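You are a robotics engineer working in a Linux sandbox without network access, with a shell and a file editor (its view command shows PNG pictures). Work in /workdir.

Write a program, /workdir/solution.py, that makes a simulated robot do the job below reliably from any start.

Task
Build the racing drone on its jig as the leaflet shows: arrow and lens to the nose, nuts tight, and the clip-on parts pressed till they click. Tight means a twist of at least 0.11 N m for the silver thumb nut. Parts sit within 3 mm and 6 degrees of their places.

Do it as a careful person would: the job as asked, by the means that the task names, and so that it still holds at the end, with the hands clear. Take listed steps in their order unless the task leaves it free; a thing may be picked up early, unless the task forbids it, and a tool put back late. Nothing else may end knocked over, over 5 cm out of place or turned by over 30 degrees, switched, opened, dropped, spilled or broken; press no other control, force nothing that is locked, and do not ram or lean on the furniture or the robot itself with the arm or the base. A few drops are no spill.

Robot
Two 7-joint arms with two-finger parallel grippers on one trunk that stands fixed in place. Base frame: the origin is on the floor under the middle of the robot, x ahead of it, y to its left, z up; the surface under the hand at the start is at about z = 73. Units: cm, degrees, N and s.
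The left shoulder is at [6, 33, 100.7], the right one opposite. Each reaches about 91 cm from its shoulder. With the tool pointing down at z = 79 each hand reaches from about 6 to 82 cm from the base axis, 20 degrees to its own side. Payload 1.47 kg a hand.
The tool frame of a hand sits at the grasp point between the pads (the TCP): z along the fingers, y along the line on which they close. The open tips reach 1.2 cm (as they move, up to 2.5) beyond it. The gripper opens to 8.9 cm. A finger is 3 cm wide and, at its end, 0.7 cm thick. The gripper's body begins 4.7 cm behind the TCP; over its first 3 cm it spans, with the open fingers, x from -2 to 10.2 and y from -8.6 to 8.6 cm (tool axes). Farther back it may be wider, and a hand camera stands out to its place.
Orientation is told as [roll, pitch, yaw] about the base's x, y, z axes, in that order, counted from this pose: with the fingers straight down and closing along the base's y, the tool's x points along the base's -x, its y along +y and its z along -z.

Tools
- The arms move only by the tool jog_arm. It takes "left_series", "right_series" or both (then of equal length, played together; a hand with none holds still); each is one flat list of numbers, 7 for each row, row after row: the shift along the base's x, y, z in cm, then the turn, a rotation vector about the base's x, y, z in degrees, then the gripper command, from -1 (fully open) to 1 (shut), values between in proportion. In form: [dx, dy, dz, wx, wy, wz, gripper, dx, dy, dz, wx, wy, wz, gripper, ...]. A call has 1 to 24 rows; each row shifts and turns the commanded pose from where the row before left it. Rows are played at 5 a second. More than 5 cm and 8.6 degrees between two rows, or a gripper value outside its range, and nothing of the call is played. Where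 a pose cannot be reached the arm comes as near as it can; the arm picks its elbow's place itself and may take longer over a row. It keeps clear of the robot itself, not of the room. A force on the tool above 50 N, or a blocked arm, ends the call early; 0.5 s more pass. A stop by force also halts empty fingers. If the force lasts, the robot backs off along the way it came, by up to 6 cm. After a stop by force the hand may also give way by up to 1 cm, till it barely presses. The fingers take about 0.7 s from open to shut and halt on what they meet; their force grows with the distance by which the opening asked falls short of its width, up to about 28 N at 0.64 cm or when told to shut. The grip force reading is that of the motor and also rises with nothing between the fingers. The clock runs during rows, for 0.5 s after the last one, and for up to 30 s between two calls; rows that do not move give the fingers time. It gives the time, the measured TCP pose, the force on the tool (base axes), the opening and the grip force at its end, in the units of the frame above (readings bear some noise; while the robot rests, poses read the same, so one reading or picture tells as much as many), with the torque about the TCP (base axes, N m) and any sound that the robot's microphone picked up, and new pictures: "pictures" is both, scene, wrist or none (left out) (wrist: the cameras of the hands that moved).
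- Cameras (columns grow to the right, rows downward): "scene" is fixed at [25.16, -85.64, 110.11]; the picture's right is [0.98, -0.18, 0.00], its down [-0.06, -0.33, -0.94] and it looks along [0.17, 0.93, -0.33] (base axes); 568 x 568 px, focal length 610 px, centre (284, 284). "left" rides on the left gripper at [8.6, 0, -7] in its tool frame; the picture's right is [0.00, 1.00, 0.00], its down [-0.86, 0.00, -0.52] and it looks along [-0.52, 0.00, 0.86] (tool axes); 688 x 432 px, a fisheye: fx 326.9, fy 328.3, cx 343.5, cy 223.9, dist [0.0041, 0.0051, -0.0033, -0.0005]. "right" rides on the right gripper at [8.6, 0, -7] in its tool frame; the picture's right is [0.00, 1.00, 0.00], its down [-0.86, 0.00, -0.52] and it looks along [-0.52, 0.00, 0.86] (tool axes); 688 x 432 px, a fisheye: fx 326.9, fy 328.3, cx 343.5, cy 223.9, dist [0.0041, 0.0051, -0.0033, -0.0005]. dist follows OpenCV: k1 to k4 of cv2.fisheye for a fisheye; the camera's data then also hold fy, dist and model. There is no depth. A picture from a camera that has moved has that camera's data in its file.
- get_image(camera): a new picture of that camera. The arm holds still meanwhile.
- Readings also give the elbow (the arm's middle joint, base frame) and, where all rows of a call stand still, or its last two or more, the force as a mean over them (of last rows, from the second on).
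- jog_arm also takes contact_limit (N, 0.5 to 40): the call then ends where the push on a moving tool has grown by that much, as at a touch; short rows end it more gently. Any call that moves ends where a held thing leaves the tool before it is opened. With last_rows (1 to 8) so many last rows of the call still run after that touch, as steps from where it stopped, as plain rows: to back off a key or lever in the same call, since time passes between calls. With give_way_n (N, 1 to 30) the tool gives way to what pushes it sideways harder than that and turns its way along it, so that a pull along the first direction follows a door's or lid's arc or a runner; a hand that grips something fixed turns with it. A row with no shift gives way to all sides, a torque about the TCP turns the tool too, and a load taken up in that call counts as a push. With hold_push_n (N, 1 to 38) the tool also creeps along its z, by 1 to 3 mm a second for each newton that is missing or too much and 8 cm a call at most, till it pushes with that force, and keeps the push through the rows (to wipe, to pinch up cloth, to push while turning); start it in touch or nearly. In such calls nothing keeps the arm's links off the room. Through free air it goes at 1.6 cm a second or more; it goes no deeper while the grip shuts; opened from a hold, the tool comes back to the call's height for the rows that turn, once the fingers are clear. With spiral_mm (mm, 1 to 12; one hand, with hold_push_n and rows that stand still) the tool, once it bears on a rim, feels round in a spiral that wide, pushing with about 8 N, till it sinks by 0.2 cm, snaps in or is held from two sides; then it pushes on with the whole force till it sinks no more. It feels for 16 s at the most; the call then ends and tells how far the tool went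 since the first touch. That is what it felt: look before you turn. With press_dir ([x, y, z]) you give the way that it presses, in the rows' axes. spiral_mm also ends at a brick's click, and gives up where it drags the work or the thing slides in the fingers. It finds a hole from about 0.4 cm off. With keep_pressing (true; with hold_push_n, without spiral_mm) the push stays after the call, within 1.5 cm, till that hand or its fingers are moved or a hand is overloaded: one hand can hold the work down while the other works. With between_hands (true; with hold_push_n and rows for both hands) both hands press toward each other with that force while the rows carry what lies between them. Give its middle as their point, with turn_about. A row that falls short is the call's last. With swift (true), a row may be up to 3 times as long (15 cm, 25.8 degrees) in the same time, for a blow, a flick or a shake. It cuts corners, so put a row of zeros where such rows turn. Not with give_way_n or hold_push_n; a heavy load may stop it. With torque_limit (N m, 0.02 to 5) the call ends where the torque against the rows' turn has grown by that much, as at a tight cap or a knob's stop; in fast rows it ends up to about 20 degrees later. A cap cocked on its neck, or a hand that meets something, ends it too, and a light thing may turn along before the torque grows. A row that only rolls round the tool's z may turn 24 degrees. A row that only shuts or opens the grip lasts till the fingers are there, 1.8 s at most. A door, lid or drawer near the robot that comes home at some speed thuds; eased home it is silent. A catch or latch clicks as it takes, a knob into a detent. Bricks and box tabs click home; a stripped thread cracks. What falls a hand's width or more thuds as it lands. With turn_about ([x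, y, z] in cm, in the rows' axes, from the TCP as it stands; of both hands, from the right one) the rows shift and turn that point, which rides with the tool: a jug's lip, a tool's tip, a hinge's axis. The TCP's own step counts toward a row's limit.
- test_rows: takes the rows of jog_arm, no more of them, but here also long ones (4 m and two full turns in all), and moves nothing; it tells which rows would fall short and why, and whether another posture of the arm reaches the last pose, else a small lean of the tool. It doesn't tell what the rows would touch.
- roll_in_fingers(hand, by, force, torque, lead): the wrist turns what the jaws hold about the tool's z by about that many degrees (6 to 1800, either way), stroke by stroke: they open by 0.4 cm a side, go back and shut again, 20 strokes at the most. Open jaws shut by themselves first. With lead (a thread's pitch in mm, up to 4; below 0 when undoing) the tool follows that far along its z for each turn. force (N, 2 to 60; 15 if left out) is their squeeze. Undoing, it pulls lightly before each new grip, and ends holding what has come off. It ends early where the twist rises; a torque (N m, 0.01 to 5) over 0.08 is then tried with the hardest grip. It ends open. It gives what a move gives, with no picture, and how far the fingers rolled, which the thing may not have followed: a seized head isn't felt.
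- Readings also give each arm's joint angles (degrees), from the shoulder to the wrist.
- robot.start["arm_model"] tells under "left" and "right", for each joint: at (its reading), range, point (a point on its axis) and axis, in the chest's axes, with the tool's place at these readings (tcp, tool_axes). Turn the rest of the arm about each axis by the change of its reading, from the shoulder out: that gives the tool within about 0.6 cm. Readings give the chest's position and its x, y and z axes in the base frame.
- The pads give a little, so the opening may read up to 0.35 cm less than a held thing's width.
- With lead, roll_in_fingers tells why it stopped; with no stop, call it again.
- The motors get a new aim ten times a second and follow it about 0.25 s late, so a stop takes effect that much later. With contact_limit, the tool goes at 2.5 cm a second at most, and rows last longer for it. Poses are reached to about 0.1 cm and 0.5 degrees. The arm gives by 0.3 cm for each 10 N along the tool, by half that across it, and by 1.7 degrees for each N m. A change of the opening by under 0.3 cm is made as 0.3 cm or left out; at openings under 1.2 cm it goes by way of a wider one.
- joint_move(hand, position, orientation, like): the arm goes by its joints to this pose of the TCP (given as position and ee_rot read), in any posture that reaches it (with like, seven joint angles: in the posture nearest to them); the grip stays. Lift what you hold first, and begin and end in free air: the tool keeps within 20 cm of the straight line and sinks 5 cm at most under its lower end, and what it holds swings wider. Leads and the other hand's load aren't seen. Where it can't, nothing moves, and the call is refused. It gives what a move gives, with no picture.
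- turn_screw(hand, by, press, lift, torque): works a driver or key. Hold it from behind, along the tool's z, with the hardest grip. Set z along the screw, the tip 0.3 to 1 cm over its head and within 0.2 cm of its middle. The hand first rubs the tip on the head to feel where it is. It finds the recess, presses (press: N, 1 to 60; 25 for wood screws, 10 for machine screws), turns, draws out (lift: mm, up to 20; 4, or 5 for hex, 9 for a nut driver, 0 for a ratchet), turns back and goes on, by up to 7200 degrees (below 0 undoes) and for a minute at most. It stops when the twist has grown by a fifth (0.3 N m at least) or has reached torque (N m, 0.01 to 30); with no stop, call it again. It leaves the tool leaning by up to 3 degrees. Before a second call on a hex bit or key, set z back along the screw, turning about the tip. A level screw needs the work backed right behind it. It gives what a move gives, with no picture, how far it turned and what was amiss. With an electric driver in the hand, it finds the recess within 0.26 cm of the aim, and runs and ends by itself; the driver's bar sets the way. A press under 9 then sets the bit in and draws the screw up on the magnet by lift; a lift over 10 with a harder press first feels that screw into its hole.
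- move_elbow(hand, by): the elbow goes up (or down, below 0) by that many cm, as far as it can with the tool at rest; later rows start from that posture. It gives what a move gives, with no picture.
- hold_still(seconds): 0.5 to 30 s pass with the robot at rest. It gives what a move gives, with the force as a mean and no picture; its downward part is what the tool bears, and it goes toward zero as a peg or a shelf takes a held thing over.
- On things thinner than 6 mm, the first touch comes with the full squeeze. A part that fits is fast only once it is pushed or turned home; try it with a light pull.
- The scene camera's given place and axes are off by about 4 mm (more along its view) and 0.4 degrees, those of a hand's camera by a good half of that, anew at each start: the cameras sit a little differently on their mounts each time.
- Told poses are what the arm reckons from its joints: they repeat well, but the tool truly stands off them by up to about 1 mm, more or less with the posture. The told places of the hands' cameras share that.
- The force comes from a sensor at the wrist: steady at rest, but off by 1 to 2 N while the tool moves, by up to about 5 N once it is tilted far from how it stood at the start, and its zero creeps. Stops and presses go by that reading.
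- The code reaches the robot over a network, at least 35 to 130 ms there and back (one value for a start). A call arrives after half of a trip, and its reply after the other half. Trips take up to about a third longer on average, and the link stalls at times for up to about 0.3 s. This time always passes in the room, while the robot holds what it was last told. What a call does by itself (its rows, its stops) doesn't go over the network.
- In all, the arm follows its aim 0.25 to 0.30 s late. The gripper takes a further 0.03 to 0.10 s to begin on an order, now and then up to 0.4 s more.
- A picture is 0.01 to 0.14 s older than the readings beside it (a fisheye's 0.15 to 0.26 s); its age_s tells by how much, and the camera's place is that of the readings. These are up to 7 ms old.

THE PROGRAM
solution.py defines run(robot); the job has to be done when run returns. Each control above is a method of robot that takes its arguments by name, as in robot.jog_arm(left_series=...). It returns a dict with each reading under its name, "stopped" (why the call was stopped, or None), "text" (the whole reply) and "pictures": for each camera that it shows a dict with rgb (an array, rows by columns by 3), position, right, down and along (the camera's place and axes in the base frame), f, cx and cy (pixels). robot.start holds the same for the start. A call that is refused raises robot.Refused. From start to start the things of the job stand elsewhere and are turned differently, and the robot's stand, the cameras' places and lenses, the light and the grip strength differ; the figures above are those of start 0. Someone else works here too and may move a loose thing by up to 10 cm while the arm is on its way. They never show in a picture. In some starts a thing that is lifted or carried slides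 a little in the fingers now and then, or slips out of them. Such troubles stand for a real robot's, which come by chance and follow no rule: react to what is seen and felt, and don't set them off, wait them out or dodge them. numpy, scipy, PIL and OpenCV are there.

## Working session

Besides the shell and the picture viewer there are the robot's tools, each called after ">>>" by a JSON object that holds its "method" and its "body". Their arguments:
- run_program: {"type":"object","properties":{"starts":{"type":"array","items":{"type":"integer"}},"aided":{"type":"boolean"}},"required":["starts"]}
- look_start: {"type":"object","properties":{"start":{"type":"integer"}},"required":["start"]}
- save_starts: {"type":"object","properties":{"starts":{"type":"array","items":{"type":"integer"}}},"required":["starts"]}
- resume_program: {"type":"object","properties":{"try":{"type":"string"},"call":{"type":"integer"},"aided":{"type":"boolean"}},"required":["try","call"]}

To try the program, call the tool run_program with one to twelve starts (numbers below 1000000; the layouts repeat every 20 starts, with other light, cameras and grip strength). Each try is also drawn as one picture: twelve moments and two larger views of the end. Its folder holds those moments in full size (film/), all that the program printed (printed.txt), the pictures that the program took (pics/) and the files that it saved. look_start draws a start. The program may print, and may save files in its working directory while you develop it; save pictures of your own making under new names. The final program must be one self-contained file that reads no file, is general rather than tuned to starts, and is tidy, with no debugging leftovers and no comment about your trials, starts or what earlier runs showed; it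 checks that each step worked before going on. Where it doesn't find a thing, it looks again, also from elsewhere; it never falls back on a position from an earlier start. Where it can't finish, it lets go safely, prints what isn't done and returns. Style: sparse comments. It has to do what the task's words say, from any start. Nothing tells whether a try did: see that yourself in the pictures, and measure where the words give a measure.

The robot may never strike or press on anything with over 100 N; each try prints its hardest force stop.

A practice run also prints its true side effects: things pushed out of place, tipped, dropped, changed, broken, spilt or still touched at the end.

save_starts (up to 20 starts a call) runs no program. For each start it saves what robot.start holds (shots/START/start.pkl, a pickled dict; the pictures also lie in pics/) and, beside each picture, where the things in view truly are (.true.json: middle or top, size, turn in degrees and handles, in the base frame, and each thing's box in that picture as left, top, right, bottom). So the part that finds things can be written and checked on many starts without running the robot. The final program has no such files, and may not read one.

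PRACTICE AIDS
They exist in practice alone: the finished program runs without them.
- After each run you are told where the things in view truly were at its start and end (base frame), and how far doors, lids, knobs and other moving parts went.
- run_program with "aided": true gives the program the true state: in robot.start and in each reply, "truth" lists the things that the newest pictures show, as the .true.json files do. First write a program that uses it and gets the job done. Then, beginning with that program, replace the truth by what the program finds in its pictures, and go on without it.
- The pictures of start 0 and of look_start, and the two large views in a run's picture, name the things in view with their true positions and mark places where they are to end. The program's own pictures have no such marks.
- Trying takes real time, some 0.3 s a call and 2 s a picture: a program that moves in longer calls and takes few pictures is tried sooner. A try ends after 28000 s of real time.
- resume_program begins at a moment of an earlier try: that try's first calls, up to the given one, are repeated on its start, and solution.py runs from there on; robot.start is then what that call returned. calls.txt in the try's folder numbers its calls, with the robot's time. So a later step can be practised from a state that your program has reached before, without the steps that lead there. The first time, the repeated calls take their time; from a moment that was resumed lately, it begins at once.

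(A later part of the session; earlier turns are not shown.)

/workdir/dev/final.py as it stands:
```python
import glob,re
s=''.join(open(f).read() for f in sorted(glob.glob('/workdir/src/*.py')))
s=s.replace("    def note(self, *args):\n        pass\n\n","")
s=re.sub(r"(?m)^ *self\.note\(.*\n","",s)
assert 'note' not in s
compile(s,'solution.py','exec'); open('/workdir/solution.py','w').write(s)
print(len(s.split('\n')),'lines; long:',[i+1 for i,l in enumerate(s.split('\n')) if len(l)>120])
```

```bash
cd /workdir; python dev/final.py; sed -n 1,420p solution.py
```

```text
1976 lines; long: []
"""Builds the racing drone on its jig. Units: cm, degrees, N."""

from collections import Counter
from functools import lru_cache
from itertools import product

import cv2
import numpy as np
from scipy import ndimage
from scipy.optimize import least_squares
from scipy.spatial import ConvexHull
from scipy.spatial.transform import Rotation

X, Y, Z = np.eye(3)
DOWN = np.diag([-1.0, 1.0, -1.0])
CAMERA = np.array([8.6, 0.0, -7.0])
SIGHT = np.array([-0.5173, 0.0, 0.8558])
WIDEST = 8.88
CORNERS = [(1, 1), (-1, 1), (-1, -1), (1, -1)]


# ---------------------------------------------------------------- geometry

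def rot(vector):
    return Rotation.from_rotvec(np.asarray(vector, float), degrees=True).as_matrix()


def rotvec(matrix):
    return Rotation.from_matrix(matrix).as_rotvec(degrees=True)


def pose(place=(0, 0, 0), turn=None):
    """A 4x4 pose; turn is a matrix, or an angle about z."""
    T = np.eye(4)
    T[:3, 3] = place
    if turn is not None:
        T[:3, :3] = rot(Z * turn) if np.isscalar(turn) else turn
    return T


def frame_of(place, axes):
    return pose(place, Rotation.from_matrix(np.array(axes, float).T).as_matrix())


def inv(T):
    return pose(-T[:3, :3].T @ T[:3, 3], T[:3, :3].T)


def carry(T, points):
    return np.asarray(points, float) @ T[:3, :3].T + T[:3, 3]


def shifted(T, by):
    return pose(T[:3, 3] + by, T[:3, :3])


def nudged(T, d):
    return T @ pose(d[:3], rot(d[3:6]))


def offset(A, B):
    """The six numbers that nudge A into B."""
    D = inv(A) @ B
    return np.r_[D[:3, 3], rotvec(D[:3, :3])]


def yaw_of(T):
    return float(np.degrees(np.arctan2(T[1, 0] - T[0, 1], T[0, 0] + T[1, 1])))


def wrap(angle, period=360.0):
    return (angle + period / 2) % period - period / 2


def heading(angle):
    return np.array([np.cos(np.radians(angle)), np.sin(np.radians(angle)), 0.0])


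def norm(v):
    return float(np.linalg.norm(v))


def unit(v):
    return v / (np.linalg.norm(v, axis=-1, keepdims=True) + 1e-12)


def tool(yaw, pitch=0.0):
    """Tool axes; at yaw 0 the camera is on the robot's side and looks ahead."""
    return rot(Z * yaw) @ rot(Y * pitch) @ DOWN


def tip_reach(gap):
    """How far the finger tips reach beyond the TCP at this opening."""
    return float(np.sqrt(5.5 ** 2 - (3.5465 - (WIDEST - gap) / 2) ** 2) - 3.02)


def rectangle(x0, x1, y0, y1):
    return np.array([[x1, y0], [x1, y1], [x0, y1], [x0, y0]], float)


def circle(radius, x=0.0, y=0.0, sides=24):
    a = (np.arange(sides) + 0.5) * 2 * np.pi / sides
    return np.c_[x + radius * 1.004 * np.cos(a), y + radius * 1.004 * np.sin(a)]


def rounded(corners, radius):
    corners = np.asarray(corners, float)
    out = []
    for a, b, c in zip(np.roll(corners, 1, 0), corners, np.roll(corners, -1, 0)):
        u, v = unit(a - b), unit(c - b)
        half = np.arccos(np.clip(u @ v, -1, 1)) / 2
        cut = min(radius / np.tan(half), 0.49 * norm(a - b), 0.49 * norm(c - b))
        w = np.sin(half)
        for s in np.linspace(0, 1, 4):
            k = np.array([(1 - s) ** 2, 2 * s * (1 - s) * w, s * s])
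            out.append(k @ [b + u * cut, b, b + v * cut] / k.sum())
    return np.array(out)


def mirrored(quarter):
    """A full outline from its first quadrant, listed anticlockwise."""
    q = np.asarray(quarter, float)
    return np.vstack([q, q[::-1] * [-1, 1], -q, q[::-1] * [1, -1]])


class Shape:
    """Sampled edges of a rigid thing, and convex solids that hide what lies behind them."""

    def __init__(self, spacing=0.12):
        self.spacing = spacing
        self.rows, self.solids = [], []
        self._edges = self._cloud = None

    def edge(self, a, b, face1, face2, tone, crease=False):
        n = max(1, int(round(norm(b - a) / self.spacing)))
        share = norm(b - a) / n / self.spacing
        for s in (np.arange(n) + 0.5) / n:
            self.rows.append(np.r_[a + s * (b - a), unit(b - a), face1, face2, TONES.index(tone), crease, share])

    def prism(self, outline, z0, z1, tone, edges='tbv', solid=True, frame=np.eye(4)):
        """edges: t, b, v are the top, bottom and upright ones where they bound the picture of the body;
        c adds the top's rim where a side shows below it."""
        outline = np.asarray(outline, float)
        low, high = (carry(frame, np.c_[outline, np.full(len(outline), z)]) for z in (z0, z1))
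        up = frame[:3, 2]
        sides = unit(np.cross(np.roll(low, -1, 0) - low, up))
        for i in range(len(outline)):
            j = (i + 1) % len(outline)
            if 't' in edges:
                self.edge(high[i], high[j], up, sides[i], tone)
            if 'c' in edges:
                self.edge(high[i], high[j], up, sides[i], 'any', True)
            if 'b' in edges:
                self.edge(low[i], low[j], -up, sides[i], tone)
            if 'v' in edges and np.cross(sides[i - 1], sides[i]) @ up > 0:
                self.edge(low[i], high[i], sides[i - 1], sides[i], tone)
        if solid:
            normals = np.vstack([sides, up, -up])
            corners = np.vstack([low, high])
            self.solids.append((normals, (corners @ normals.T).max(0), corners))
        return self

    def block(self, outline, z0, z1, frame=np.eye(4)):
        return self.prism(outline, z0, z1, None, '', True, frame)

    def mark(self, outline, z, tone, frame=np.eye(4)):
        """A flat patch, or the mouth of a hole, on a face that looks along z."""
        p = carry(frame, np.c_[outline, np.full(len(outline), z)])
        up = frame[:3, 2]
        for a, b in zip(p, np.roll(p, -1, 0)):
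            self.edge(a, b, up, unit(np.cross(b - a, up)), tone, 2)
        return self

    def add(self, other, T):
        R = T[:3, :3]
        if other.rows:
            e = other.edges.copy()
            e[:, :12] = (e[:, :12].reshape(-1, 4, 3) @ R.T).reshape(-1, 12)
            e[:, :3] += T[:3, 3]
            self.rows += list(e)
        for normals, limits, corners in other.solids:
            self.solids.append((normals @ R.T, limits + normals @ R.T @ T[:3, 3], carry(T, corners)))
        return self

    @property
    def edges(self):
        if self._edges is None or len(self._edges) != len(self.rows):
            self._edges = np.array(self.rows)
        return self._edges

    @property
    def corners(self):
        return np.vstack([s[2] for s in self.solids])

    def hides(self, points, eye, grow=-0.02):
        """Which of the points are hidden from the eye."""
        hidden = np.zeros(len(points), bool)
        way = eye - points
        for normals, limits, _ in self.solids:
            room = limits + grow - points @ normals.T
            rate = way @ normals.T
            t = room / np.where(np.abs(rate) < 1e-9, 1e-9, rate)
            enter = np.where(rate < 0, t, 0).max(1)
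            leave = np.where(rate >= 0, t, 1).min(1)
            hidden |= enter < leave
        return hidden

    @property
    def cloud(self):
        """Points along the solids' edges, about half a centimetre apart."""
        if self._cloud is None:
            points = []
            for _, _, corners in self.solids:
                low, high = np.split(corners, 2)
                for a, b in zip([*low, *high, *low], [*np.roll(low, 1, 0), *np.roll(high, 1, 0), *high]):
                    points.append(np.linspace(a, b, int(min(norm(b - a) / 0.5, 12)) + 2))
            points = np.vstack(points)
            self._cloud = points[np.unique(np.rint(points / 0.15), axis=0, return_index=True)[1]]
        return self._cloud

    def settled(self, down):
        """The way down, and the origin's height, once the shape has come to rest after falling on this side."""
        middle = np.average([s[2].mean(0) for s in self.solids], 0, [ConvexHull(s[2]).volume for s in self.solids])
        planes = ConvexHull(self.corners).equations
        for _ in range(12):
            plane = planes[np.argmin(planes[:, :3] @ down / (planes @ np.r_[middle, 1]))]
            down = plane[:3]
        return down, -plane[3]

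    def clearance(self, points):
        """About how far each point is from the solids; below 0 inside them."""
        out = np.full(len(points), 99.0)
        for normals, limits, _ in self.solids:
            out = np.minimum(out, (points @ normals.T - limits).max(1))
        return out


# ---------------------------------------------------------------- pictures

# What sets a body off from its surroundings, as weights on log R, G, B.
CONTRASTS = {
    'dark': (-0.33, -0.34, -0.33), 'bright': (0.33, 0.34, 0.33), 'any': (0.33, 0.34, 0.33),
    'orange': (1.0, -0.3, -0.7), 'yellow': (0.5, 0.5, -1.0), 'green': (-0.5, 1.0, -0.5),
    'red': (1.0, -0.7, -0.3), 'blue': (-1.0, 0.0, 1.0), 'purple': (0.4, -1.0, 0.6), 'grey': (-3.0, 0.0, 3.0),
    'teal': (-1.0, 0.4, 0.2),
}
TONES = list(CONTRASTS)
WEIGHTS = np.array(list(CONTRASTS.values()), np.float32)


def sample(image, uv):
    points = np.ascontiguousarray(uv, np.float32).reshape(-1, 2)
    count = len(points)
    points = np.pad(points, ((0, -count % 512), (0, 0))).reshape(-1, 512, 2)
    out = cv2.remap(image, points, None, cv2.INTER_LINEAR, borderMode=cv2.BORDER_REPLICATE)
    return out.reshape((-1,) + image.shape[2:])[:count].reshape(uv.shape[:-1] + image.shape[2:])


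class View:
    """A hand camera's picture, with the tool's pose and the opening when it was taken."""

    def __init__(self, picture, hand):
        self.rgb = np.asarray(picture['rgb'], np.float32)
        self.focal = np.array([picture['f'], picture['fy']], float)
        self.centre = np.array([picture['cx'], picture['cy']], float)
        self.bend = np.asarray(picture['dist'], float)
        self.hand, self.tcp, self.gap, self.maps = hand, hand.T, hand.gap, None
        self.logs = np.log(cv2.GaussianBlur(self.rgb, (0, 0), 0.6) + 14)

    @property
    def cam(self):
        return self.tcp @ self.hand.mount

    @property
    def eye(self):
        return self.cam[:3, 3]

    def pixels(self, points):
        p = (np.asarray(points, float) - self.eye) @ self.cam[:3, :3]
        r = np.hypot(p[..., 0], p[..., 1]) + 1e-12
        t = np.arctan2(r, p[..., 2])
        k, s = self.bend, np.minimum(t * t, 2.0)
        bent = t * (1 + s * (k[0] + s * (k[1] + s * (k[2] + s * k[3]))))
        return self.centre + self.focal * p[..., :2] * (bent / r)[..., None]

    def rays(self, uv):
        q = (np.asarray(uv, float) - self.centre) / self.focal
        bent = np.linalg.norm(q, axis=-1) + 1e-12
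        k, t = self.bend, bent
        for _ in range(4):
            s = t * t
            t = bent / (1 + s * (k[0] + s * (k[1] + s * (k[2] + s * k[3]))))
        return np.concatenate([q * (np.sin(t) / bent)[..., None], np.cos(t)[..., None]], -1) @ self.cam[:3, :3].T

    def shows(self, uv, border=4):
        h, w = self.rgb.shape[:2]
        return ((uv > border) & (uv < [w - 1 - border, h - 1 - border])).all(-1) & (
            np.linalg.norm(uv - self.centre, axis=-1) < 325)


class Outline:
    """The edges of a shape that one view can show, and how they move in it with the shape's pose.
    screens lists what may hide them, as (shape, pose, margin)."""

    def __init__(self, view, shape, T, screens, most=700):
        self.view = view
        e = shape.edges
        eye = carry(inv(T), view.eye)
        sight = unit(eye - e[:, :3])
        f1, f2 = (sight * e[:, 6:9]).sum(1), (sight * e[:, 9:12]).sum(1)
        e = e[np.choose(e[:, 13].astype(int), [f1 * f2 < 0, (f1 > 0.15) & (f2 > 0.25), f1 > 0.2])]
        e = e[view.shows(view.pixels(carry(T, e[:, :3])))]
        e = e[~shape.hides(e[:, :3], eye)]
        for screen, where, grow in screens:
            local = inv(where)
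            e = e[~screen.hides(carry(local @ T, e[:, :3]), carry(local, view.eye), grow)]
        if len(e) > most:
            e = e[np.linspace(0, len(e) - 1, most).astype(int)]
        self.points, self.tone, self.share = e[:, :3], e[:, 12].astype(int), e[:, 14]
        self.tangent = e[:, 3:6]
        self.outward = np.where(e[:, 13:14] == 2, e[:, 9:12], e[:, 6:9] + e[:, 9:12])
        self.place(T)

    def place(self, T):
        self.uv = self.view.pixels(carry(T, self.points))
        step = np.stack([self.view.pixels(carry(T, self.points + 0.01 * a)) - self.uv for a in (X, Y, Z)], -1) / 0.01
        along = unit(np.einsum('nij,nj->ni', step, self.tangent))
        self.normal = np.c_[along[:, 1], -along[:, 0]]
        self.normal *= np.sign(np.einsum('ni,nij,nj->n', self.normal, step, self.outward) + 1e-9)[:, None]
        self.motion = np.concatenate([step, np.radians(np.cross(self.points[:, None], step))], -1)
        self.slope = np.einsum('ni,nij->nj', self.normal, self.motion)

    def contrast(self, uv, width):
        step = self.normal * width
        d = ((sample(self.view.logs, uv - step) - sample(self.view.logs, uv + step)) * WEIGHTS[self.tone]).sum(-1)
        return np.where(self.tone == TONES.index('any'), np.abs(d), d)

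    def scores(self, nudges, width):
        """How well the edges match the picture after each of these small changes of pose."""
        pick = np.einsum('nij,kj->kni', self.motion, nudges) + self.uv
        return (np.tanh(np.maximum(self.contrast(pick, width), -0.1) / 0.45) * self.share).sum(1)

    def measure(self, reach):
        """How far outside each model edge the picture's edge lies (pixels), and how much that counts."""
        steps = np.arange(-reach, reach + 0.01, 0.5)
        c = self.contrast(self.uv + steps[:, None, None] * self.normal, 1.0)
        peak = np.zeros_like(c, bool)
        peak[1:-1] = (c[1:-1] >= c[:-2]) & (c[1:-1] > c[2:])
        worth = np.where(peak, c, 0) * np.exp(-0.5 * (steps[:, None] / (0.7 * reach)) ** 2)
        best = worth.argmax(0)
        every = np.arange(len(best))
        strength = np.where(worth[best, every] > 0, c[best, every], 0)
        near = np.arange(-2, 2.01, 0.5)
        rgb = sample(self.view.rgb, self.uv + (steps[best] + near[:, None])[..., None] * self.normal)
        change = rgb[-2:].mean(0) - rgb[:2].mean(0)
        rise = np.maximum((np.diff(rgb, axis=0) * change).sum(-1), 0) ** 2
        fine = (rise * (near[1:, None] - 0.25)).sum(0) / (rise.sum(0) + 1e-9)
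        return steps[best] + fine, np.clip((strength - 0.05) / 0.25, 0, 1) * self.share


def search(outline, spans, width):
    """The best change of pose on a grid; spans holds (reach, step) for each of its six numbers."""
    axes = [np.arange(-round(r / s), round(r / s) + 1) * s if r else [0.0] for r, s in spans]
    grid = np.stack(np.meshgrid(*axes, indexing='ij'), -1).reshape(-1, 6)
    total = np.concatenate([outline.scores(part, width) for part in np.array_split(grid, len(grid) // 1500 + 1)])
    reach = np.array([r or 1.0 for r, _ in spans])
    return grid[(total * (1 - 0.03 * ((grid / reach) ** 2).sum(1))).argmax()]


def flat(reach, turn):
    return [reach, reach, 0, 0, 0, turn]


class Fit:
    """The pose at which a shape's edges match the view, near a guess that is good to about sigma. The search reaches
    as far as spans along and about the guess's axes. support is the share of the edges that match; likeness is the
    same with more weight on the rarer colours."""

    def __init__(self, shape, view, guess, sigma, spans, screens):
        self.T, self.cov = guess, np.diag(np.square(sigma))
        self.support = self.likeness = 0.0
        spans = np.array(spans, float)
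        for scale, width in ((1.0, 2.5), (0.25, 1.2)):
            outline = Outline(view, shape, self.T, screens, 250)
            if len(outline.points):
                self.T = nudged(self.T, search(outline, np.c_[spans, spans / ([7] * 3 + [4] * 3)] * scale, width))
        T, swell, weight = self.T, 0.0, 1 / np.r_[sigma, 0.3] ** 2
        for turn, reach in enumerate((4, 3, 2.5, 2, 2, 2)):
            if turn % 3 == 0:
                outline = Outline(view, shape, T, screens)
                if not len(outline.points):
                    return
            outline.place(T)
            gaps, worth = outline.measure(reach)
            A = np.c_[outline.slope, outline.tone != TONES.index('any')]
            prior, d = np.r_[offset(T, guess), 0], np.r_[np.zeros(6), swell]
            for _ in range(5):
                w = worth / (1 + ((gaps - A @ d) / (0.3 * reach)) ** 2) ** 2 * 0.6
                H = A.T @ (A * w[:, None]) + np.diag(weight)
                d = np.linalg.solve(H, A.T @ (w * gaps) + weight * prior)
            T, swell = nudged(T, d), d[6]
        met = np.minimum(2 * worth, outline.share) * (np.abs(gaps - A @ d) < 1.0)
        sizes = np.sqrt(np.bincount(outline.tone, outline.share)) + 1e-9
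        self.T, self.cov = T, np.linalg.inv(H)[:6, :6]
        self.support = float(met.sum() / outline.share.sum())
        self.likeness = float((np.bincount(outline.tone, met) / sizes).sum() / sizes.sum())


# ---------------------------------------------------------------- the kit
# Each part's origin is at its underside, with x towards the nose.

POST, PIN, MOTOR = 2.7, 1.525, 7.46
PLATE_TOP, POST_TIP, PIN_TIP, SHAFT_TIP = 1.667, 6.8, 4.55, 3.1
NOSE_SOCKET, TAIL_SOCKET, SOCKET_DEPTH = 5.8, -5.82, 0.52


def square(half):
    return rectangle(-half, half, -half, half)
```

```bash
cd /workdir; sed -n 420,915p solution.py
```

```text
def corner_patch(a, b, inner, outer):
    return rectangle(*sorted((a * inner, a * outer)), *sorted((b * inner, b * outer)))


def walls(shape, x, a, b, thick, z0, z1):
    for r in (rectangle(x - a - thick, x - a, -b, b), rectangle(x + a, x + a + thick, -b, b),
              rectangle(x - a - thick, x + a + thick, b, b + thick),
              rectangle(x - a - thick, x + a + thick, -b - thick, -b)):
        shape.block(r, z0, z1)


def jig_shape():
    s = Shape(0.2).prism(rounded(square(9.92), 0.9), 0, 0.38, 'grey', 'tb')
    for a, b in CORNERS:
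        s.prism(circle(1.07, a * 7.99, b * 7.99), 0.38, PLATE_TOP, 'dark')
        s.mark(circle(0.11, a * 2.5, b * 9.0, 8), 0.585, 'dark')
        s.block(circle(0.3, a * POST, b * POST, 6), PLATE_TOP, POST_TIP)
        s.block(circle(0.2, a * PIN, b * PIN, 6), PLATE_TOP, PIN_TIP)
        s.block(rectangle(*sorted((a * 4.6, a * 6.9)), *sorted((b * 2.0, b * 2.6))), 0.3, PLATE_TOP + 0.3)
    for a in (1, -1):
        s.block(rectangle(*sorted((a * 7.4, a * 8.1)), -1.55, 1.55), 0.3, PLATE_TOP + 0.3)
    plate = rounded(mirrored([[7.525, 2.02], [4.12, 2.02], [3.45, 3.49]]), 0.5)
    s.prism(plate, PLATE_TOP - 0.25, PLATE_TOP, 'dark', 't', False)
    s.block(square(3.33), PLATE_TOP - 0.25, PLATE_TOP).block(rectangle(-7.2, 7.2, -3.1, 3.1), 0.3, PLATE_TOP - 0.25)
    rim = PLATE_TOP + SOCKET_DEPTH
    for tone, x, a, b in (('orange', NOSE_SOCKET, 1.11, 1.4), ('green', TAIL_SOCKET, 1.0, 1.0)):
        s.prism(rectangle(x - a - 0.19, x + a + 0.19, -b - 0.19, b + 0.19), PLATE_TOP, rim, tone, 'tbv', False)
        s.prism(rectangle(x - a, x + a, -b, b)[::-1], PLATE_TOP, rim, tone, 'tb', False)
        walls(s, x, a, b, 0.19, PLATE_TOP, rim)
    return s


def arm_shape(colour):
    """The origin is the post hole, and x points to the motor."""
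    outline = np.array([[-2.43, -0.65], [1.4, -0.74], [6.0, -0.6], [6.0, 0.6], [1.4, 0.74], [-2.43, 0.65]])
    ends = rounded(outline, 0.35)
    s = Shape().prism(np.vstack([ends[:4], outline[1:5], ends[-4:]]), 0, 0.5, 'dark')
    s.rows = [row for row in s.rows if row[0] < 5.7]
    s.prism(circle(1.45, MOTOR), 0, 0.5, 'dark', 'b').block(circle(1.3, MOTOR, 0, 8), 0.5, 0.85)
    s.prism(circle(1.335, MOTOR), 0.85, 2.08, colour).block(circle(0.3, MOTOR, 0, 6), 2.08, SHAFT_TIP)
    s.prism(rectangle(3.15, 4.26, -0.45, 0.45), 0.5, 0.72, colour, 'tb')
    return s.mark(circle(0.28, 0, 0, 16), 0.5, 'any').mark(circle(0.2, -1.662, 0, 12), 0.5, 'any')


def clamp_shape():
    ear = np.array([[2.387, 1.2], [3.376, 2.02], [3.376, 3.2]])
    s = Shape().prism(rounded(mirrored(np.vstack([ear, ear[::-1, ::-1]])), 0.65), 0, 0.3, 'yellow', 'tbv', False)
    s.block(square(2.35), 0, 0.3)
    for a, b in CORNERS:
        s.block(corner_patch(a, b, 2.1, 3.25), 0, 0.3)
        s.mark(circle(0.28, a * POST, b * POST, 16), 0.3, 'any').mark(circle(0.2, a * PIN, b * PIN, 12), 0.3, 'any')
    return s


def board_shape(colour):
    s = Shape().prism(rounded(square(2.045), 0.3), 0.34, 0.5, 'purple' if colour == 'purple' else 'teal')
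    for a, b in CORNERS:
        s.prism(circle(0.425, a * PIN, b * PIN, 16), 0.5, 0.8, 'any' if colour == 'purple' else 'orange')
        s.mark(circle(0.195, a * PIN, b * PIN, 12), 0.8, 'dark').block(circle(0.425, a * PIN, b * PIN, 8), 0, 0.34)
        s.mark(circle(0.195, a * PIN, b * PIN, 12), 0, 'dark', pose(turn=DOWN))
    s.mark(rectangle(-1.5, 1.5, -0.95, 0.95), -0.2, 'dark', pose(turn=DOWN))
    if colour == 'purple':
        half = [[0.79, 0.83], [0.79, 0.32], [0.0, 0.32]]
        return s.mark([[1.82, 0]] + half + [[x, -y] for x, y in half[::-1]], 0.5, 'bright')
    return s.prism(rectangle(-1.6, 1.6, -1.0, 1.0), 0.5, 0.8, 'bright', 'tb')


def pod_shape():
    s = Shape().prism(rounded(rectangle(-0.985, 0.985, -1.28, 1.28), 0.25), 0, 2.63, 'orange', 'tbvc')
    return s.prism(circle(0.655), 0.5, 1.88, 'dark', frame=pose((0, 0, 1.4), rot(Y * 75)))


def antenna_shape():
    s = Shape().prism(rounded(square(0.89), 0.25), 0, 1.9, 'green')
    return s.prism(circle(0.245, sides=12), 1.9, 4.23, 'dark', 'v').prism(circle(0.697), 4.23, 5.95, 'green')


def deck_shape():
    outline = rounded(mirrored([[4.185, 1.7], [3.39, 2.25], [3.39, 3.39], [2.07, 3.39], [1.16, 2.39]]), 0.3)
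    s = Shape().prism(outline, 2.8, 3.07, 'dark', 'tbv', False)
    s.block(rectangle(-3.38, 3.38, -2.38, 2.38), 2.8, 3.07).block(rectangle(-4.15, 4.15, -1.7, 1.7), 2.8, 3.07)
    for a, b in CORNERS:
        s.block(corner_patch(a, b, 1.9, 3.35), 2.8, 3.07)
        s.prism(circle(0.455, a * POST, b * POST, 16), 0, 2.8, 'purple', 'bv')
        s.mark(circle(0.285, a * POST, b * POST, 16), 3.07, 'dark')
    walls(s, 0, 3.76, 1.51, 0.25, 3.07, 3.35)
    return s.mark(rectangle(-3.755, 3.755, -1.505, 1.505), 3.35, 'any')


def nut_shape():
    s = Shape(0.08).prism(circle(0.87), 0.35, 1.3, 'any', 'tbvc').prism(circle(0.55), 0, 0.35, 'any', 'v')
    return s.mark(circle(0.252, sides=16), 1.3, 'dark').mark(circle(0.252, sides=16), 0, 'dark', pose(turn=DOWN))


def battery_shape():
    outline = rounded(rectangle(-3.665, 3.665, -1.415, 1.415), 0.22)
    s = Shape(0.16).prism(outline, 0.02, 3.0, 'yellow', 'tc', False).prism(outline, 0.02, 3.0, 'any', 'b', False)
    s.prism(rounded(rectangle(-3.7, 3.7, -1.45, 1.45), 0.24), 0.2, 2.8, 'yellow', 'v')
    return s.block(rectangle(-3.55, 3.55, -1.3, 1.3), 0, 3.0)


def propeller_shape(colour):
    s = Shape().prism(circle(0.69), 0, 1.1, colour, 'bv').prism(circle(0.665), 1.1, 1.38, 'any', 'tv')
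    s.mark(circle(0.455), 1.6, 'any').block(circle(0.5, sides=8), 1.38, 1.6)
    s.mark(circle(0.25, sides=16), 0, 'dark', pose(turn=DOWN))
    span = [1.0, 2.0, 3.2, 4.5, 5.5, 6.28]
    low = np.c_[span, [0.25, 0.36, 0.52, 0.66, 0.84, 0.67], [0.33, 0.24, 0.21, 0.25, 0.3, 0.48]]
    high = np.c_[span, [-0.29, -0.52, -0.78, -0.89, -0.77, -0.31], [0.64, 0.72, 0.73, 0.69, 0.66, 0.61]]
    edge = np.vstack([high, low[::-1]])
    edge = edge if colour == 'red' else edge[::-1] * [1, -1, 1]
    for angle in (0.0, 120.0, 240.0):
        blade = pose(turn=angle)
        rim = carry(blade, edge)
        for (a, b), face in product(zip(rim, rim[1:]), (Z, -Z)):
            s.edge(a, b, face, unit(np.cross(b - a, Z)), colour, 2)
        s.block([[0.7, -0.25], [3.6, -0.75], [6.25, -0.65], [6.25, 0.65], [3.6, 0.75], [0.7, 0.25]], 0.4, 0.6, blade)
    return s


def ring(radius, z, count=8, x=0.0):
    return np.c_[circle(radius, x, 0, count), np.full(count, z)]


def dots(xs, ys, z):
    return np.array([(x, y, z) for x in xs for y in ys], float)


def spun(points, times):
    return np.vstack([carry(pose(turn=360.0 * k / times), points) for k in range(times)])


class Kind:
    """A sort of part, as it lies. spots lists the colours it shows from above; a colour with - is one it doesn't
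    show there. A part that has fallen over has a better way to lie, into which one turn of the hand brings it."""

    def __init__(self, name, shape, period, spots, lies=np.eye(4), better=None):
        self.name, self.shape, self.period, self.spots, self.lies = name, shape, period, spots, lies
        self.better = better
        self.lying_shape = Shape().add(shape, lies)
        self.radius = float(np.linalg.norm(self.lying_shape.corners[:, :2], axis=1).max())


def fallen_kind(better, side, centre, colour):
    """The part fallen on this side; its centre is over the origin, and x points to what should be its top."""
    down, height = better.shape.settled(unit(side))
    across = unit(np.cross(better.lies[2, :3], down))
    lies = pose((0, 0, height), np.array([np.cross(down, across), across, -down]))
    lies = shifted(lies, -carry(lies, centre) * [1, 1, 0])
    kind = Kind(better.name, better.shape, 1 if better.name == 'nut' and down[2] > 0.99 else 360, [], lies, better)
    inside = np.vstack([0.6 * s[2] + 0.4 * s[2].mean(0) for s in kind.lying_shape.solids])
    inside = np.unique(np.c_[np.rint(inside[:, :2] / 0.3) * 0.3, np.rint(inside[:, 2] * 2) / 2], axis=0)
    around = dots(np.arange(-14, 14.0), np.arange(-14, 14.0), inside[:, 2].max())
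    gaps = np.linalg.norm(around[:, None, :2] - kind.lying_shape.cloud[:, :2], axis=-1).min(1)
    kind.spots = [('odd', inside[::len(inside) // 40 + 1]), ('clear', around[(gaps > 0.9) & (gaps < 1.7)]),
                  (colour, ring(0.3, round(2 * carry(lies, centre)[2]) / 2))]
    return kind


def upturned_kind(better, period, spots):
    top = better.shape.corners[:, 2].max()
    return Kind(better.name, better.shape, period, spots, pose((0, 0, top), rot(X * 180)), better)


def rolled_kind(better, centre):
    """A part with a square section that has rolled on its side, where it has the same outline as upright."""
    lies, turn = fallen_kind(better, Y, centre, 'odd').lies, pose(turn=90.0)
    spots = [(colour, carry(turn, points)) for colour, points in better.spots]
    return Kind(better.name, Shape().add(better.shape, inv(lies) @ turn), 360, spots, lies, better)


def arm_kind(colour):
    return Kind(colour + ' arm', arm_shape(colour), 360, [
        (colour, np.vstack([ring(1.05, 2, 8, MOTOR), dots([3.7], [0], 0.5)])),
        ('dark', dots([-2, -1, 0.7, 1.5, 2.3, 5], [-0.3, 0.3], 0.5)),
        ('-dark', np.vstack([dots([-1.5, 0.5, 2.5, 4], [-1.4, 1.4], 0.5), dots([-3.2], [-0.3, 0, 0.3], 0.5)]))])


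def clamp_kind(height):
    z = height + 0.3
    return Kind('clamp plate', clamp_shape(), 90, [
        ('yellow', spun(dots([1, 2], [0, 2], z), 4)), ('yellow', spun([[3.1, 2.4, z], [2.4, 3.1, z]], 4)),
        ('-yellow', spun([[3, 0.6, z], [3, -0.6, z], [3.9, 2.7, z], [3.9, -2.7, z]], 4))], pose((0, 0, height)))


def propeller_kind(colour):
    blade = dots([1.8, 2.6, 3.4, 4.2, 5.0, 5.7], [-0.2, 0.1], 0.5)
    return Kind(colour + ' propeller', propeller_shape(colour), 120, [
        (colour, carry(pose(turn=angle), blade)) for angle in (0.0, 120.0, 240.0)] + [
        ('-' + colour, spun(np.vstack([dots([-2, -4], [0], 0.5), dots([4], [-1.6, 1.6], 0.5)]), 3))])


JIG = Kind('jig', jig_shape(), 360, [
    ('orange', np.vstack([dots([4.6, 7.0], [-1, 0, 1], 2), dots([5.3, 6.3], [-1.5, 1.5], 2)])),
    ('green', np.vstack([dots([-4.75, -6.9], [-0.6, 0.6], 2), dots([-5.3, -6.3], [-1.1, 1.1], 2)])),
    ('dark', dots([-3.5, -0.5, 0.5, 3.5], [-0.7, 0.7], 1.5)),
    ('pale', np.vstack([dots([-9, -5, 0, 5, 9], [-5.5, 5.5], 0.5), dots([-5, 0, 5], [-9, 9], 0.5)]))])
ARMS = {colour: arm_kind(colour) for colour in ('red', 'blue')}
PROPELLERS = {colour: propeller_kind(colour) for colour in ('red', 'blue')}
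CLAMP, CLAMP_ON_BLOCK = clamp_kind(0.0), clamp_kind(1.2)
BLOCK = Kind('block', Shape().block(square(1.5), 0, 1.2), 90, [])
SPEED = Kind('speed board', board_shape('green'), 180, [
    ('green', dots([-0.7, 0, 0.7], [-1.25, 1.25], 0.5)), ('-plain', spun(dots([1.75], [-1.5, 0, 1.5], 0.5), 4)),
    ('-green', dots([-1.2, 0, 1.2], [-0.5, 0.5], 1)), ('golden', dots([-PIN, PIN], [-PIN, PIN], 1)),
    ('plain', spun(dots([2.7], [-1.3, 1.3], 0.5), 4))])
FLIGHT = Kind('flight board', board_shape('purple'), 360, [
    ('purple', np.vstack([dots([-0.7, 0, 0.7], [-1.2, 1.2], 0.5), dots([1.7], [-0.75, 0.75], 0.5)])),
    ('-purple', dots([0.3, 0.7, 1.1], [0], 0.5)), ('-light', dots([-0.5, -0.8], [0], 0.5)),
    ('light', dots([0.4, 0.7, 1.0], [0], 0.5)), ('plain', spun(dots([2.7], [-1.3, 1.3], 0.5), 4))])
POD = Kind('camera pod', pod_shape(), 360, [
    ('orange', dots([-0.6, 0, 0.6], [-0.9, 0, 0.9], 2.5)), ('dark', dots([1.35, 1.6], [-0.25, 0.25], 2)),
    ('-orange', np.vstack([dots([-0.5, 0.5], [-2, 2], 1.5), dots([-1.8, 1.8], [-0.8, 0.8], 1.5)])),
    ('plain', ring(3.2, 0))])
ANTENNA = Kind('antenna', antenna_shape(), 90, [
    ('green', dots([-0.6, 0.6], [-0.6, 0.6], 1.5)), ('green', ring(0.4, 5.5)), ('clear', ring(2.2, 5.5))])
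LYING_ANTENNA = Kind('antenna', ANTENNA.shape, 360, [
    ('green', dots([-2.7, -2.1, -1.4], [-0.65, 0, 0.65], 1.5)), ('green', dots([1.6, 2.1, 2.6], [-0.35, 0.35], 1)),
    ('dark', dots([-0.5, 0, 0.5], [0], 1)),
    ('-green', np.vstack([dots([0], [-0.8, 0.8], 1), dots([1.7, 2.5], [-1, 1], 1), dots([-3.6, 3.6], [0], 1)])),
    ('plain', dots([-2, 0, 2], [-2.2, 2.2], 0))], pose((-3, 0, 0.89), rot(Y * 90)), ANTENNA)
DECK = Kind('deck', deck_shape(), 180, [
    ('dark', dots([-3.7, -2, 0, 2, 3.7], [-1.2, 1.2], 3)), ('dark', dots([-2.7, 2.7], [-2.2, 2.2, -3.1, 3.1], 3)),
    ('-dark', np.vstack([dots([-0.6, 0.6], [-3.2, 3.2], 3), dots([-2.7, 2.7], [-4.2, 4.2], 3)])),
    ('-dark', dots([-5, 5], [-2.5, 0, 2.5], 3))])
NUT = Kind('nut', nut_shape(), 1, [
    ('pit', dots([0], [0], 1.25)), ('pale', ring(0.6, 1.25)), ('plain', ring(1.9, 0)), ('-pale', ring(1.4, 1.25))])
BATTERY = Kind('battery', battery_shape(), 180, [
    ('yellow', dots([-3.2, -1.6, 0, 1.6, 3.2], [-1, 1], 3)), ('yellow', dots([-3.2, 0, 3.2], [-1, 1], 0)),
    ('-yellow', np.vstack([dots([-2.5, 0, 2.5], [-2.1, 2.1], z) for z in (0, 3)] + [dots([-4.4, 4.4], [0], 3)]))])


@lru_cache(maxsize=None)
def finger_shape(gap):
    """Both fingers with their links, in the tool's frame."""
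    s = Shape()
    for side in (1, -1):
        finger = pose((0, side * gap / 2, tip_reach(gap) + 0.05), np.array([side * X, -Z, side * Y]).T)
        s.prism(rounded(rectangle(-1.52, 1.52, 0.16, 3.8), 0.3), 0, 0.21, 'dark', frame=finger)
        s.prism(rounded(rectangle(-1.57, 1.57, 0, 4.0), 0.45), 0.21, 0.68, 'dark', solid=False, frame=finger)
        s.block(rectangle(-1.55, 1.55, 0, 4.0), 0.21, 0.68, finger)
        s.block(rectangle(-1.15, 1.15, 1.3, 4.5), 0.6, 1.25, finger)
        s.block(rectangle(-1.9, 1.9, 3.6, 8), 0.1, 3.5, finger)
    return s


def fingers(gap):
    return finger_shape(round(float(gap), 2))


BODY = Shape().block(rectangle(-3.8, 3.8, -6.5, 6.5), -18, -4.7).block(rectangle(-7, 0, -3.5, 3.5), -16, -8)
BODY.block(rectangle(0, 10.6, -1.8, 1.8), -15, -5.2).block(circle(6, sides=8), -34, -15)


# ---------------------------------------------------------------- finding things

CHROMA = np.array([[2, -1, -1], [0, 3 ** 0.5, -3 ** 0.5]], np.float32).T / 6 ** 0.5
TABLE_TINT = np.array([0.094, 0.092], np.float32)
HUES = {'red': (5, 15), 'orange': (35, 8), 'yellow': (53, 7), 'golden': (48, 18), 'green': (125, 40),
        'blue': (-138, 26), 'purple': (-80, 22)}


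def ramp(x, low, high):
    return np.clip((x - low) / (high - low), 0, 1)


def blurred(image, sigma):
    return cv2.GaussianBlur(image, (0, 0), sigma)


def unhidden(view):
    """The pixels that show neither the hand nor the lens's rim."""
    mask = np.zeros(view.rgb.shape[:2], np.uint8)
    cv2.circle(mask, tuple(int(c) for c in view.centre), 315, 1, -1)
    mask[395:] = 0
    for _, _, corners in fingers(view.gap).solids:
        hull = cv2.convexHull(np.int32(view.pixels(carry(view.tcp, corners))))
        cv2.fillConvexPoly(mask, hull, 0)
    return cv2.erode(mask, np.ones((15, 15), np.uint8)).astype(np.float32)


def colour_maps(view, level):
    """For each named colour, how much each pixel looks like it, judged against the table around it."""
    seen = unhidden(view)
    image = np.dstack([view.logs.mean(-1), view.logs @ CHROMA])
    small = cv2.resize(image, None, fx=0.25, fy=0.25, interpolation=cv2.INTER_AREA)
    uv = np.dstack(np.meshgrid(np.arange(small.shape[1]), np.arange(small.shape[0]))) * 4 + 1.5
    rays = view.rays(uv)
    ground = view.eye + rays * ((level - view.eye[2]) / np.minimum(rays[..., 2:], -0.01))
    usable = (sample(seen, uv) > 0.9) & (np.abs(ground[..., :2] - [55, 5]) < [35, 62]).all(-1)
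    usable = usable if usable.sum() > 300 else sample(seen, uv) > 0.9
    values = small[usable]
    values = values[values[:, 0] > np.percentile(values[:, 0], 85) - 0.5]
    votes = values[::len(values) // 300 + 1]
    alike = (np.abs(votes[:, None, 1:] - votes[:, 1:]).max(-1) < 0.025).sum(1)
    common = votes[alike > 0.2 * alike.max()]
    warmth = common[:, 1:] @ TABLE_TINT
    table = np.median(common[warmth > np.percentile(warmth, 85) - 0.002], 0)
    local = np.broadcast_to(table, small.shape)
    for tolerance in ([0.45, 0.028, 0.028], [0.15, 0.025, 0.025]):
        weight = (usable & (np.abs(small - local) < tolerance).all(-1)).astype(np.float32)
        local = (blurred(small * weight[..., None], 12) + 0.01 * table) / (blurred(weight, 12) + 0.01)[..., None]
    image = image - cv2.resize(local, image.shape[1::-1])
    light, tint = image[..., 0], image[..., 1:] + TABLE_TINT
    strength, hue = np.linalg.norm(tint, axis=-1), np.degrees(np.arctan2(tint[..., 1], tint[..., 0]))
    maps = {name: ramp(strength, 0.17, 0.3) * ramp(np.abs(wrap(hue - mid)), width + 10, width)
            for name, (mid, width) in HUES.items()}
    smooth = blurred(image[..., 1:], 1.0)
    plain = ramp(np.linalg.norm(smooth, axis=-1), 0.11, 0.06)
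    cool = ramp(smooth @ TABLE_TINT / (TABLE_TINT @ TABLE_TINT), -0.15, -0.55) * ramp(light, -0.8, -0.5)
    glare = ramp(view.rgb.min(-1), 225, 240) * ramp(light, 0.03, 0.08)
    maps.update(dark=ramp(light, -0.5, -0.85) * ramp(strength, 0.45, 0.25), light=ramp(light, -0.5, -0.1),
                plain=plain * ramp(light, -0.9, -0.6), bare=plain * ramp(np.abs(light), 0.3, 0.18),
                pale=np.maximum(cool, glare) * ramp(strength, 0.3, 0.2), level=light, seen=seen)
    return {name: np.float16(m * seen) for name, m in maps.items()}


class Plan:
    """The colours of one or more views, laid out on the table's plane or on planes above it."""

    def __init__(self, views, level, middle, reach, cell):
        for view in views:
            view.maps = view.maps or colour_maps(view, level)
        self.views, self.level, self.cell = views, level, cell
        steps = np.arange(-int(reach / cell), int(reach / cell) + 1) * cell
        self.xy = np.stack(np.meshgrid(steps, steps, indexing='ij'), -1) + middle[:2]
        self.sources, self.layers = {}, {}

    def source(self, z):
        if z not in self.sources:
            points = np.dstack([self.xy, np.full(self.xy.shape[:2], self.level + z)])
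            uvs = [view.pixels(points).astype(np.float32) for view in self.views]
            weights = np.ones((1, 1, 1), np.float32)
            if len(uvs) > 1:
                weights = np.float32([sample(np.float32(view.maps['seen']), uv)
                                      * unit(view.eye - points)[..., 2] ** 12 for view, uv in zip(self.views, uvs)])
                weights /= weights.sum(0) + 1e-4
            self.sources[z] = list(zip(self.views, uvs, weights))
        return self.sources[z]

    def layer(self, colour, z=0.0):
        if (colour, z) not in self.layers:
            if colour[0] == '-':
                out = self.layer('seen', z) - self.layer(colour[1:], z)
            elif colour == 'odd':
                out = np.maximum(self.layer('-plain', z), self.layer('pale', z))
            elif colour == 'clear':
                out = np.maximum(self.layer('-odd'), self.layer('-odd', z))
            elif colour in ('pit', 'crease'):
                width, low, high = (0.9, 0.1, 0.45) if colour == 'pit' else (3.0, 0.05, 0.3)
                light = self.layer('level', z)
                depth = ndimage.grey_closing(light, int(width / self.cell) | 1) - light
                out = ramp(ndimage.maximum_filter(depth, int(0.2 / self.cell) | 1), low, high)
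            else:
                out = sum(w * cv2.remap(np.float32(view.maps[colour]), uv, None, cv2.INTER_LINEAR)
                          for view, uv, w in self.source(z))
            self.layers[colour, z] = out
        return self.layers[colour, z]

    def match(self, spots, yaws, least):
        """The (score, pose) of each place where these spots show their colours."""
        pad = int(max(np.linalg.norm(points[:, :2], axis=1).max() for _, points in spots) / self.cell) + 2
        n = len(self.xy) - 2 * pad
        best, angles = np.zeros((2, n, n), np.float32)
        for yaw in yaws:
            score = np.ones((n, n), np.float32)
            for colour, points in spots:
                total = np.zeros((n, n), np.float32)
                cells = np.rint(carry(pose(turn=yaw), points)[:, :2] / self.cell).astype(int) + pad
                for (i, j), z in zip(cells, points[:, 2]):
                    total += self.layer(colour, z)[i:i + n, j:j + n]
                score *= total / len(points)
            angles[score > best] = yaw
            best = np.maximum(best, score)
        xy, found = self.xy[pad:-pad, pad:-pad], []
        best += 0.02 * blurred(best, 1.5)
        while best.max() > least and len(found) < 15:
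            cell = np.unravel_index(best.argmax(), best.shape)
            found.append((float(best[cell]), pose([*xy[cell], self.level], float(angles[cell]))))
            best[np.linalg.norm(xy - xy[cell], axis=-1) < 1.6] = 0
        return found

    def find(self, kind, least=0.2, yaws=None):
        return [Thing(kind, T @ kind.lies, score)
                for score, T in self.match(kind.spots, yaws or np.arange(0.0, kind.period, 7.5), least)]


class Thing:
    """A part at a pose. home is where a held one was taken from: itself as it lay, and the hand's pose."""

    def __init__(self, kind, T, score=1.0):
        self.kind, self.T, self.score = kind, T, score
        self.view = self.home = None

    @property
    def cloud(self):
        return carry(self.T, self.kind.shape.cloud)

    @property
    def lying(self):
        return self.T @ inv(self.kind.lies)

    @property
    def middle(self):
        return self.cloud.mean(0)

    @property
    def place(self):
        return self.lying[:3, 3]


def lettering(view, T):
    """1 if the top of a battery at this pose shows its lettering, -1 if it is blank, 0 if the view can't tell."""
    if unit(view.eye - carry(T, 3 * Z)) @ T[:3, 2] < 0.35:
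        return 0
    points = dots(np.arange(-3, 3, 0.1), [-0.4, -0.25, 0.25, 0.4, -0.95, -0.8, 0.8, 0.95], 3)
    light = sample(view.logs, view.pixels(carry(T, points))).mean(-1).reshape(-1, 2, 4)
    lines, margins = np.abs(light[3:] - light[:-3]).mean((0, 2))
    return np.sign(lines - margins - 0.02)


def sightings(views, level, kinds):
    """Each thing that the views suggest, the likeliest first."""
    found = []
    for view in views:
        height = view.eye[2] - level
        plan = Plan([view], level, view.eye, height, 0.2)
        for thing in (thing for kind in kinds for thing in plan.find(kind)):
            thing.score *= 1 - 0.25 * norm(thing.place[:2] - view.eye[:2]) / height
            thing.view = view
            found.append(thing)
    return sorted(found, key=lambda thing: -thing.score)


class Table:
    """Where the table is bare, and where the leaflet stands, from views of all of it."""

    def __init__(self, views, level, jig):
        self.level, self.rim = level, np.zeros((0, 2))
        self.update(views)
        self.leaflet = self.find_leaflet(Plan(views, level, carry(jig, [-22, 0, 0]), 45, 0.25), jig)

    def update(self, views):
        plan = Plan(views, self.level, np.array([58.0, 4.0]), 76, 0.4)
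        self.xy, self.cell, self.bare = plan.xy, plan.cell, plan.layer('plain') > 0.5
        labels, _ = ndimage.label(ndimage.binary_opening(self.bare, iterations=3))
        top = labels == 1 + np.argmax(np.bincount(labels.ravel(), minlength=2)[1:])
        self.rim = cv2.convexHull(np.float32(np.vstack([self.rim, self.xy[top]])))[:, 0]

    def vacate(self, thing):
        self.bare |= ndimage.binary_dilation(self.footprint([thing]), iterations=4)

    def space(self, things):
        """How far each cell is from the table's rim and from all that lies on it."""
        free = self.bare & self.within(self.xy, 1.0) & ~self.footprint(things)
        return ndimage.distance_transform_edt(free) * self.cell

    def find_leaflet(self, plan, jig):
        """The leaflet as a wedge, from the shadow along its foot and its lowest drawings; None if it isn't seen."""
        along, ends = np.arange(-20.5, 21, 1.0), np.array([-20.5, -20, -19.5, 19.5, 20, 20.5])
        spots = [('crease', dots([0], along, 0)), ('plain', dots([1.5, 2.5], along[::2], 0)),
                 ('crease', dots([0], ends, 0)), ('-crease', dots([0], ends + 2.5 * np.sign(ends), 0)),
                 ('-bare', dots([-3, -5, -7], along[::2], 0)), ('-plain', dots([-2.33], [-15, -5, 5, 15], 5))]
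        found = [T for _, T in plan.match(spots, yaw_of(jig) + np.arange(-30, 30.1, 1.0), 0.03)
                 if carry(inv(jig), T[:3, 3])[0] < -13]
        wedge = [[0.3, -1], [0.3, 0], [-13.5, 29], [-45, 29], [-45, -1]]
        return Shape().block(wedge, -21.7, 21.7, found[0] @ pose(turn=rot(X * 90))) if found else None

    def within(self, xy, margin):
        sides = unit(np.roll(self.rim, -1, 0) - self.rim)
        inward = np.c_[-sides[:, 1], sides[:, 0]]
        return (xy @ inward.T - (self.rim * inward).sum(1) > margin).all(-1)

    def cells(self, points):
        return np.clip(np.rint((points[..., :2] - self.xy[0, 0]) / self.cell), 0, len(self.xy) - 1).astype(np.int32)

    def footprint(self, things):
        mask = np.zeros(self.bare.shape, np.uint8)
        for thing in things:
            for _, _, corners in thing.kind.shape.solids:
                cv2.fillConvexPoly(mask, cv2.convexHull(self.cells(carry(thing.T, corners))[:, ::-1].copy()), 1)
        return mask > 0

    def sort_out(self, found, wanted, taken):
        """Picks the wanted number of each kind, none of them on top of another."""
        things, mask = [], self.footprint(taken)
        for thing in found:
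            if sum(t.kind.name == thing.kind.name for t in things) >= wanted[thing.kind.name]:
                continue
            core = carry(thing.lying, thing.kind.spots[0][1])
            if (self.within(thing.place[:2], 0.5) and self.leaflet.clearance(thing.place[None])[0] > 0.5
                    and mask[tuple(self.cells(core).T)].mean() < 0.2):
                things.append(thing)
                mask |= ndimage.binary_dilation(self.footprint([thing]), iterations=2)
        return things
```

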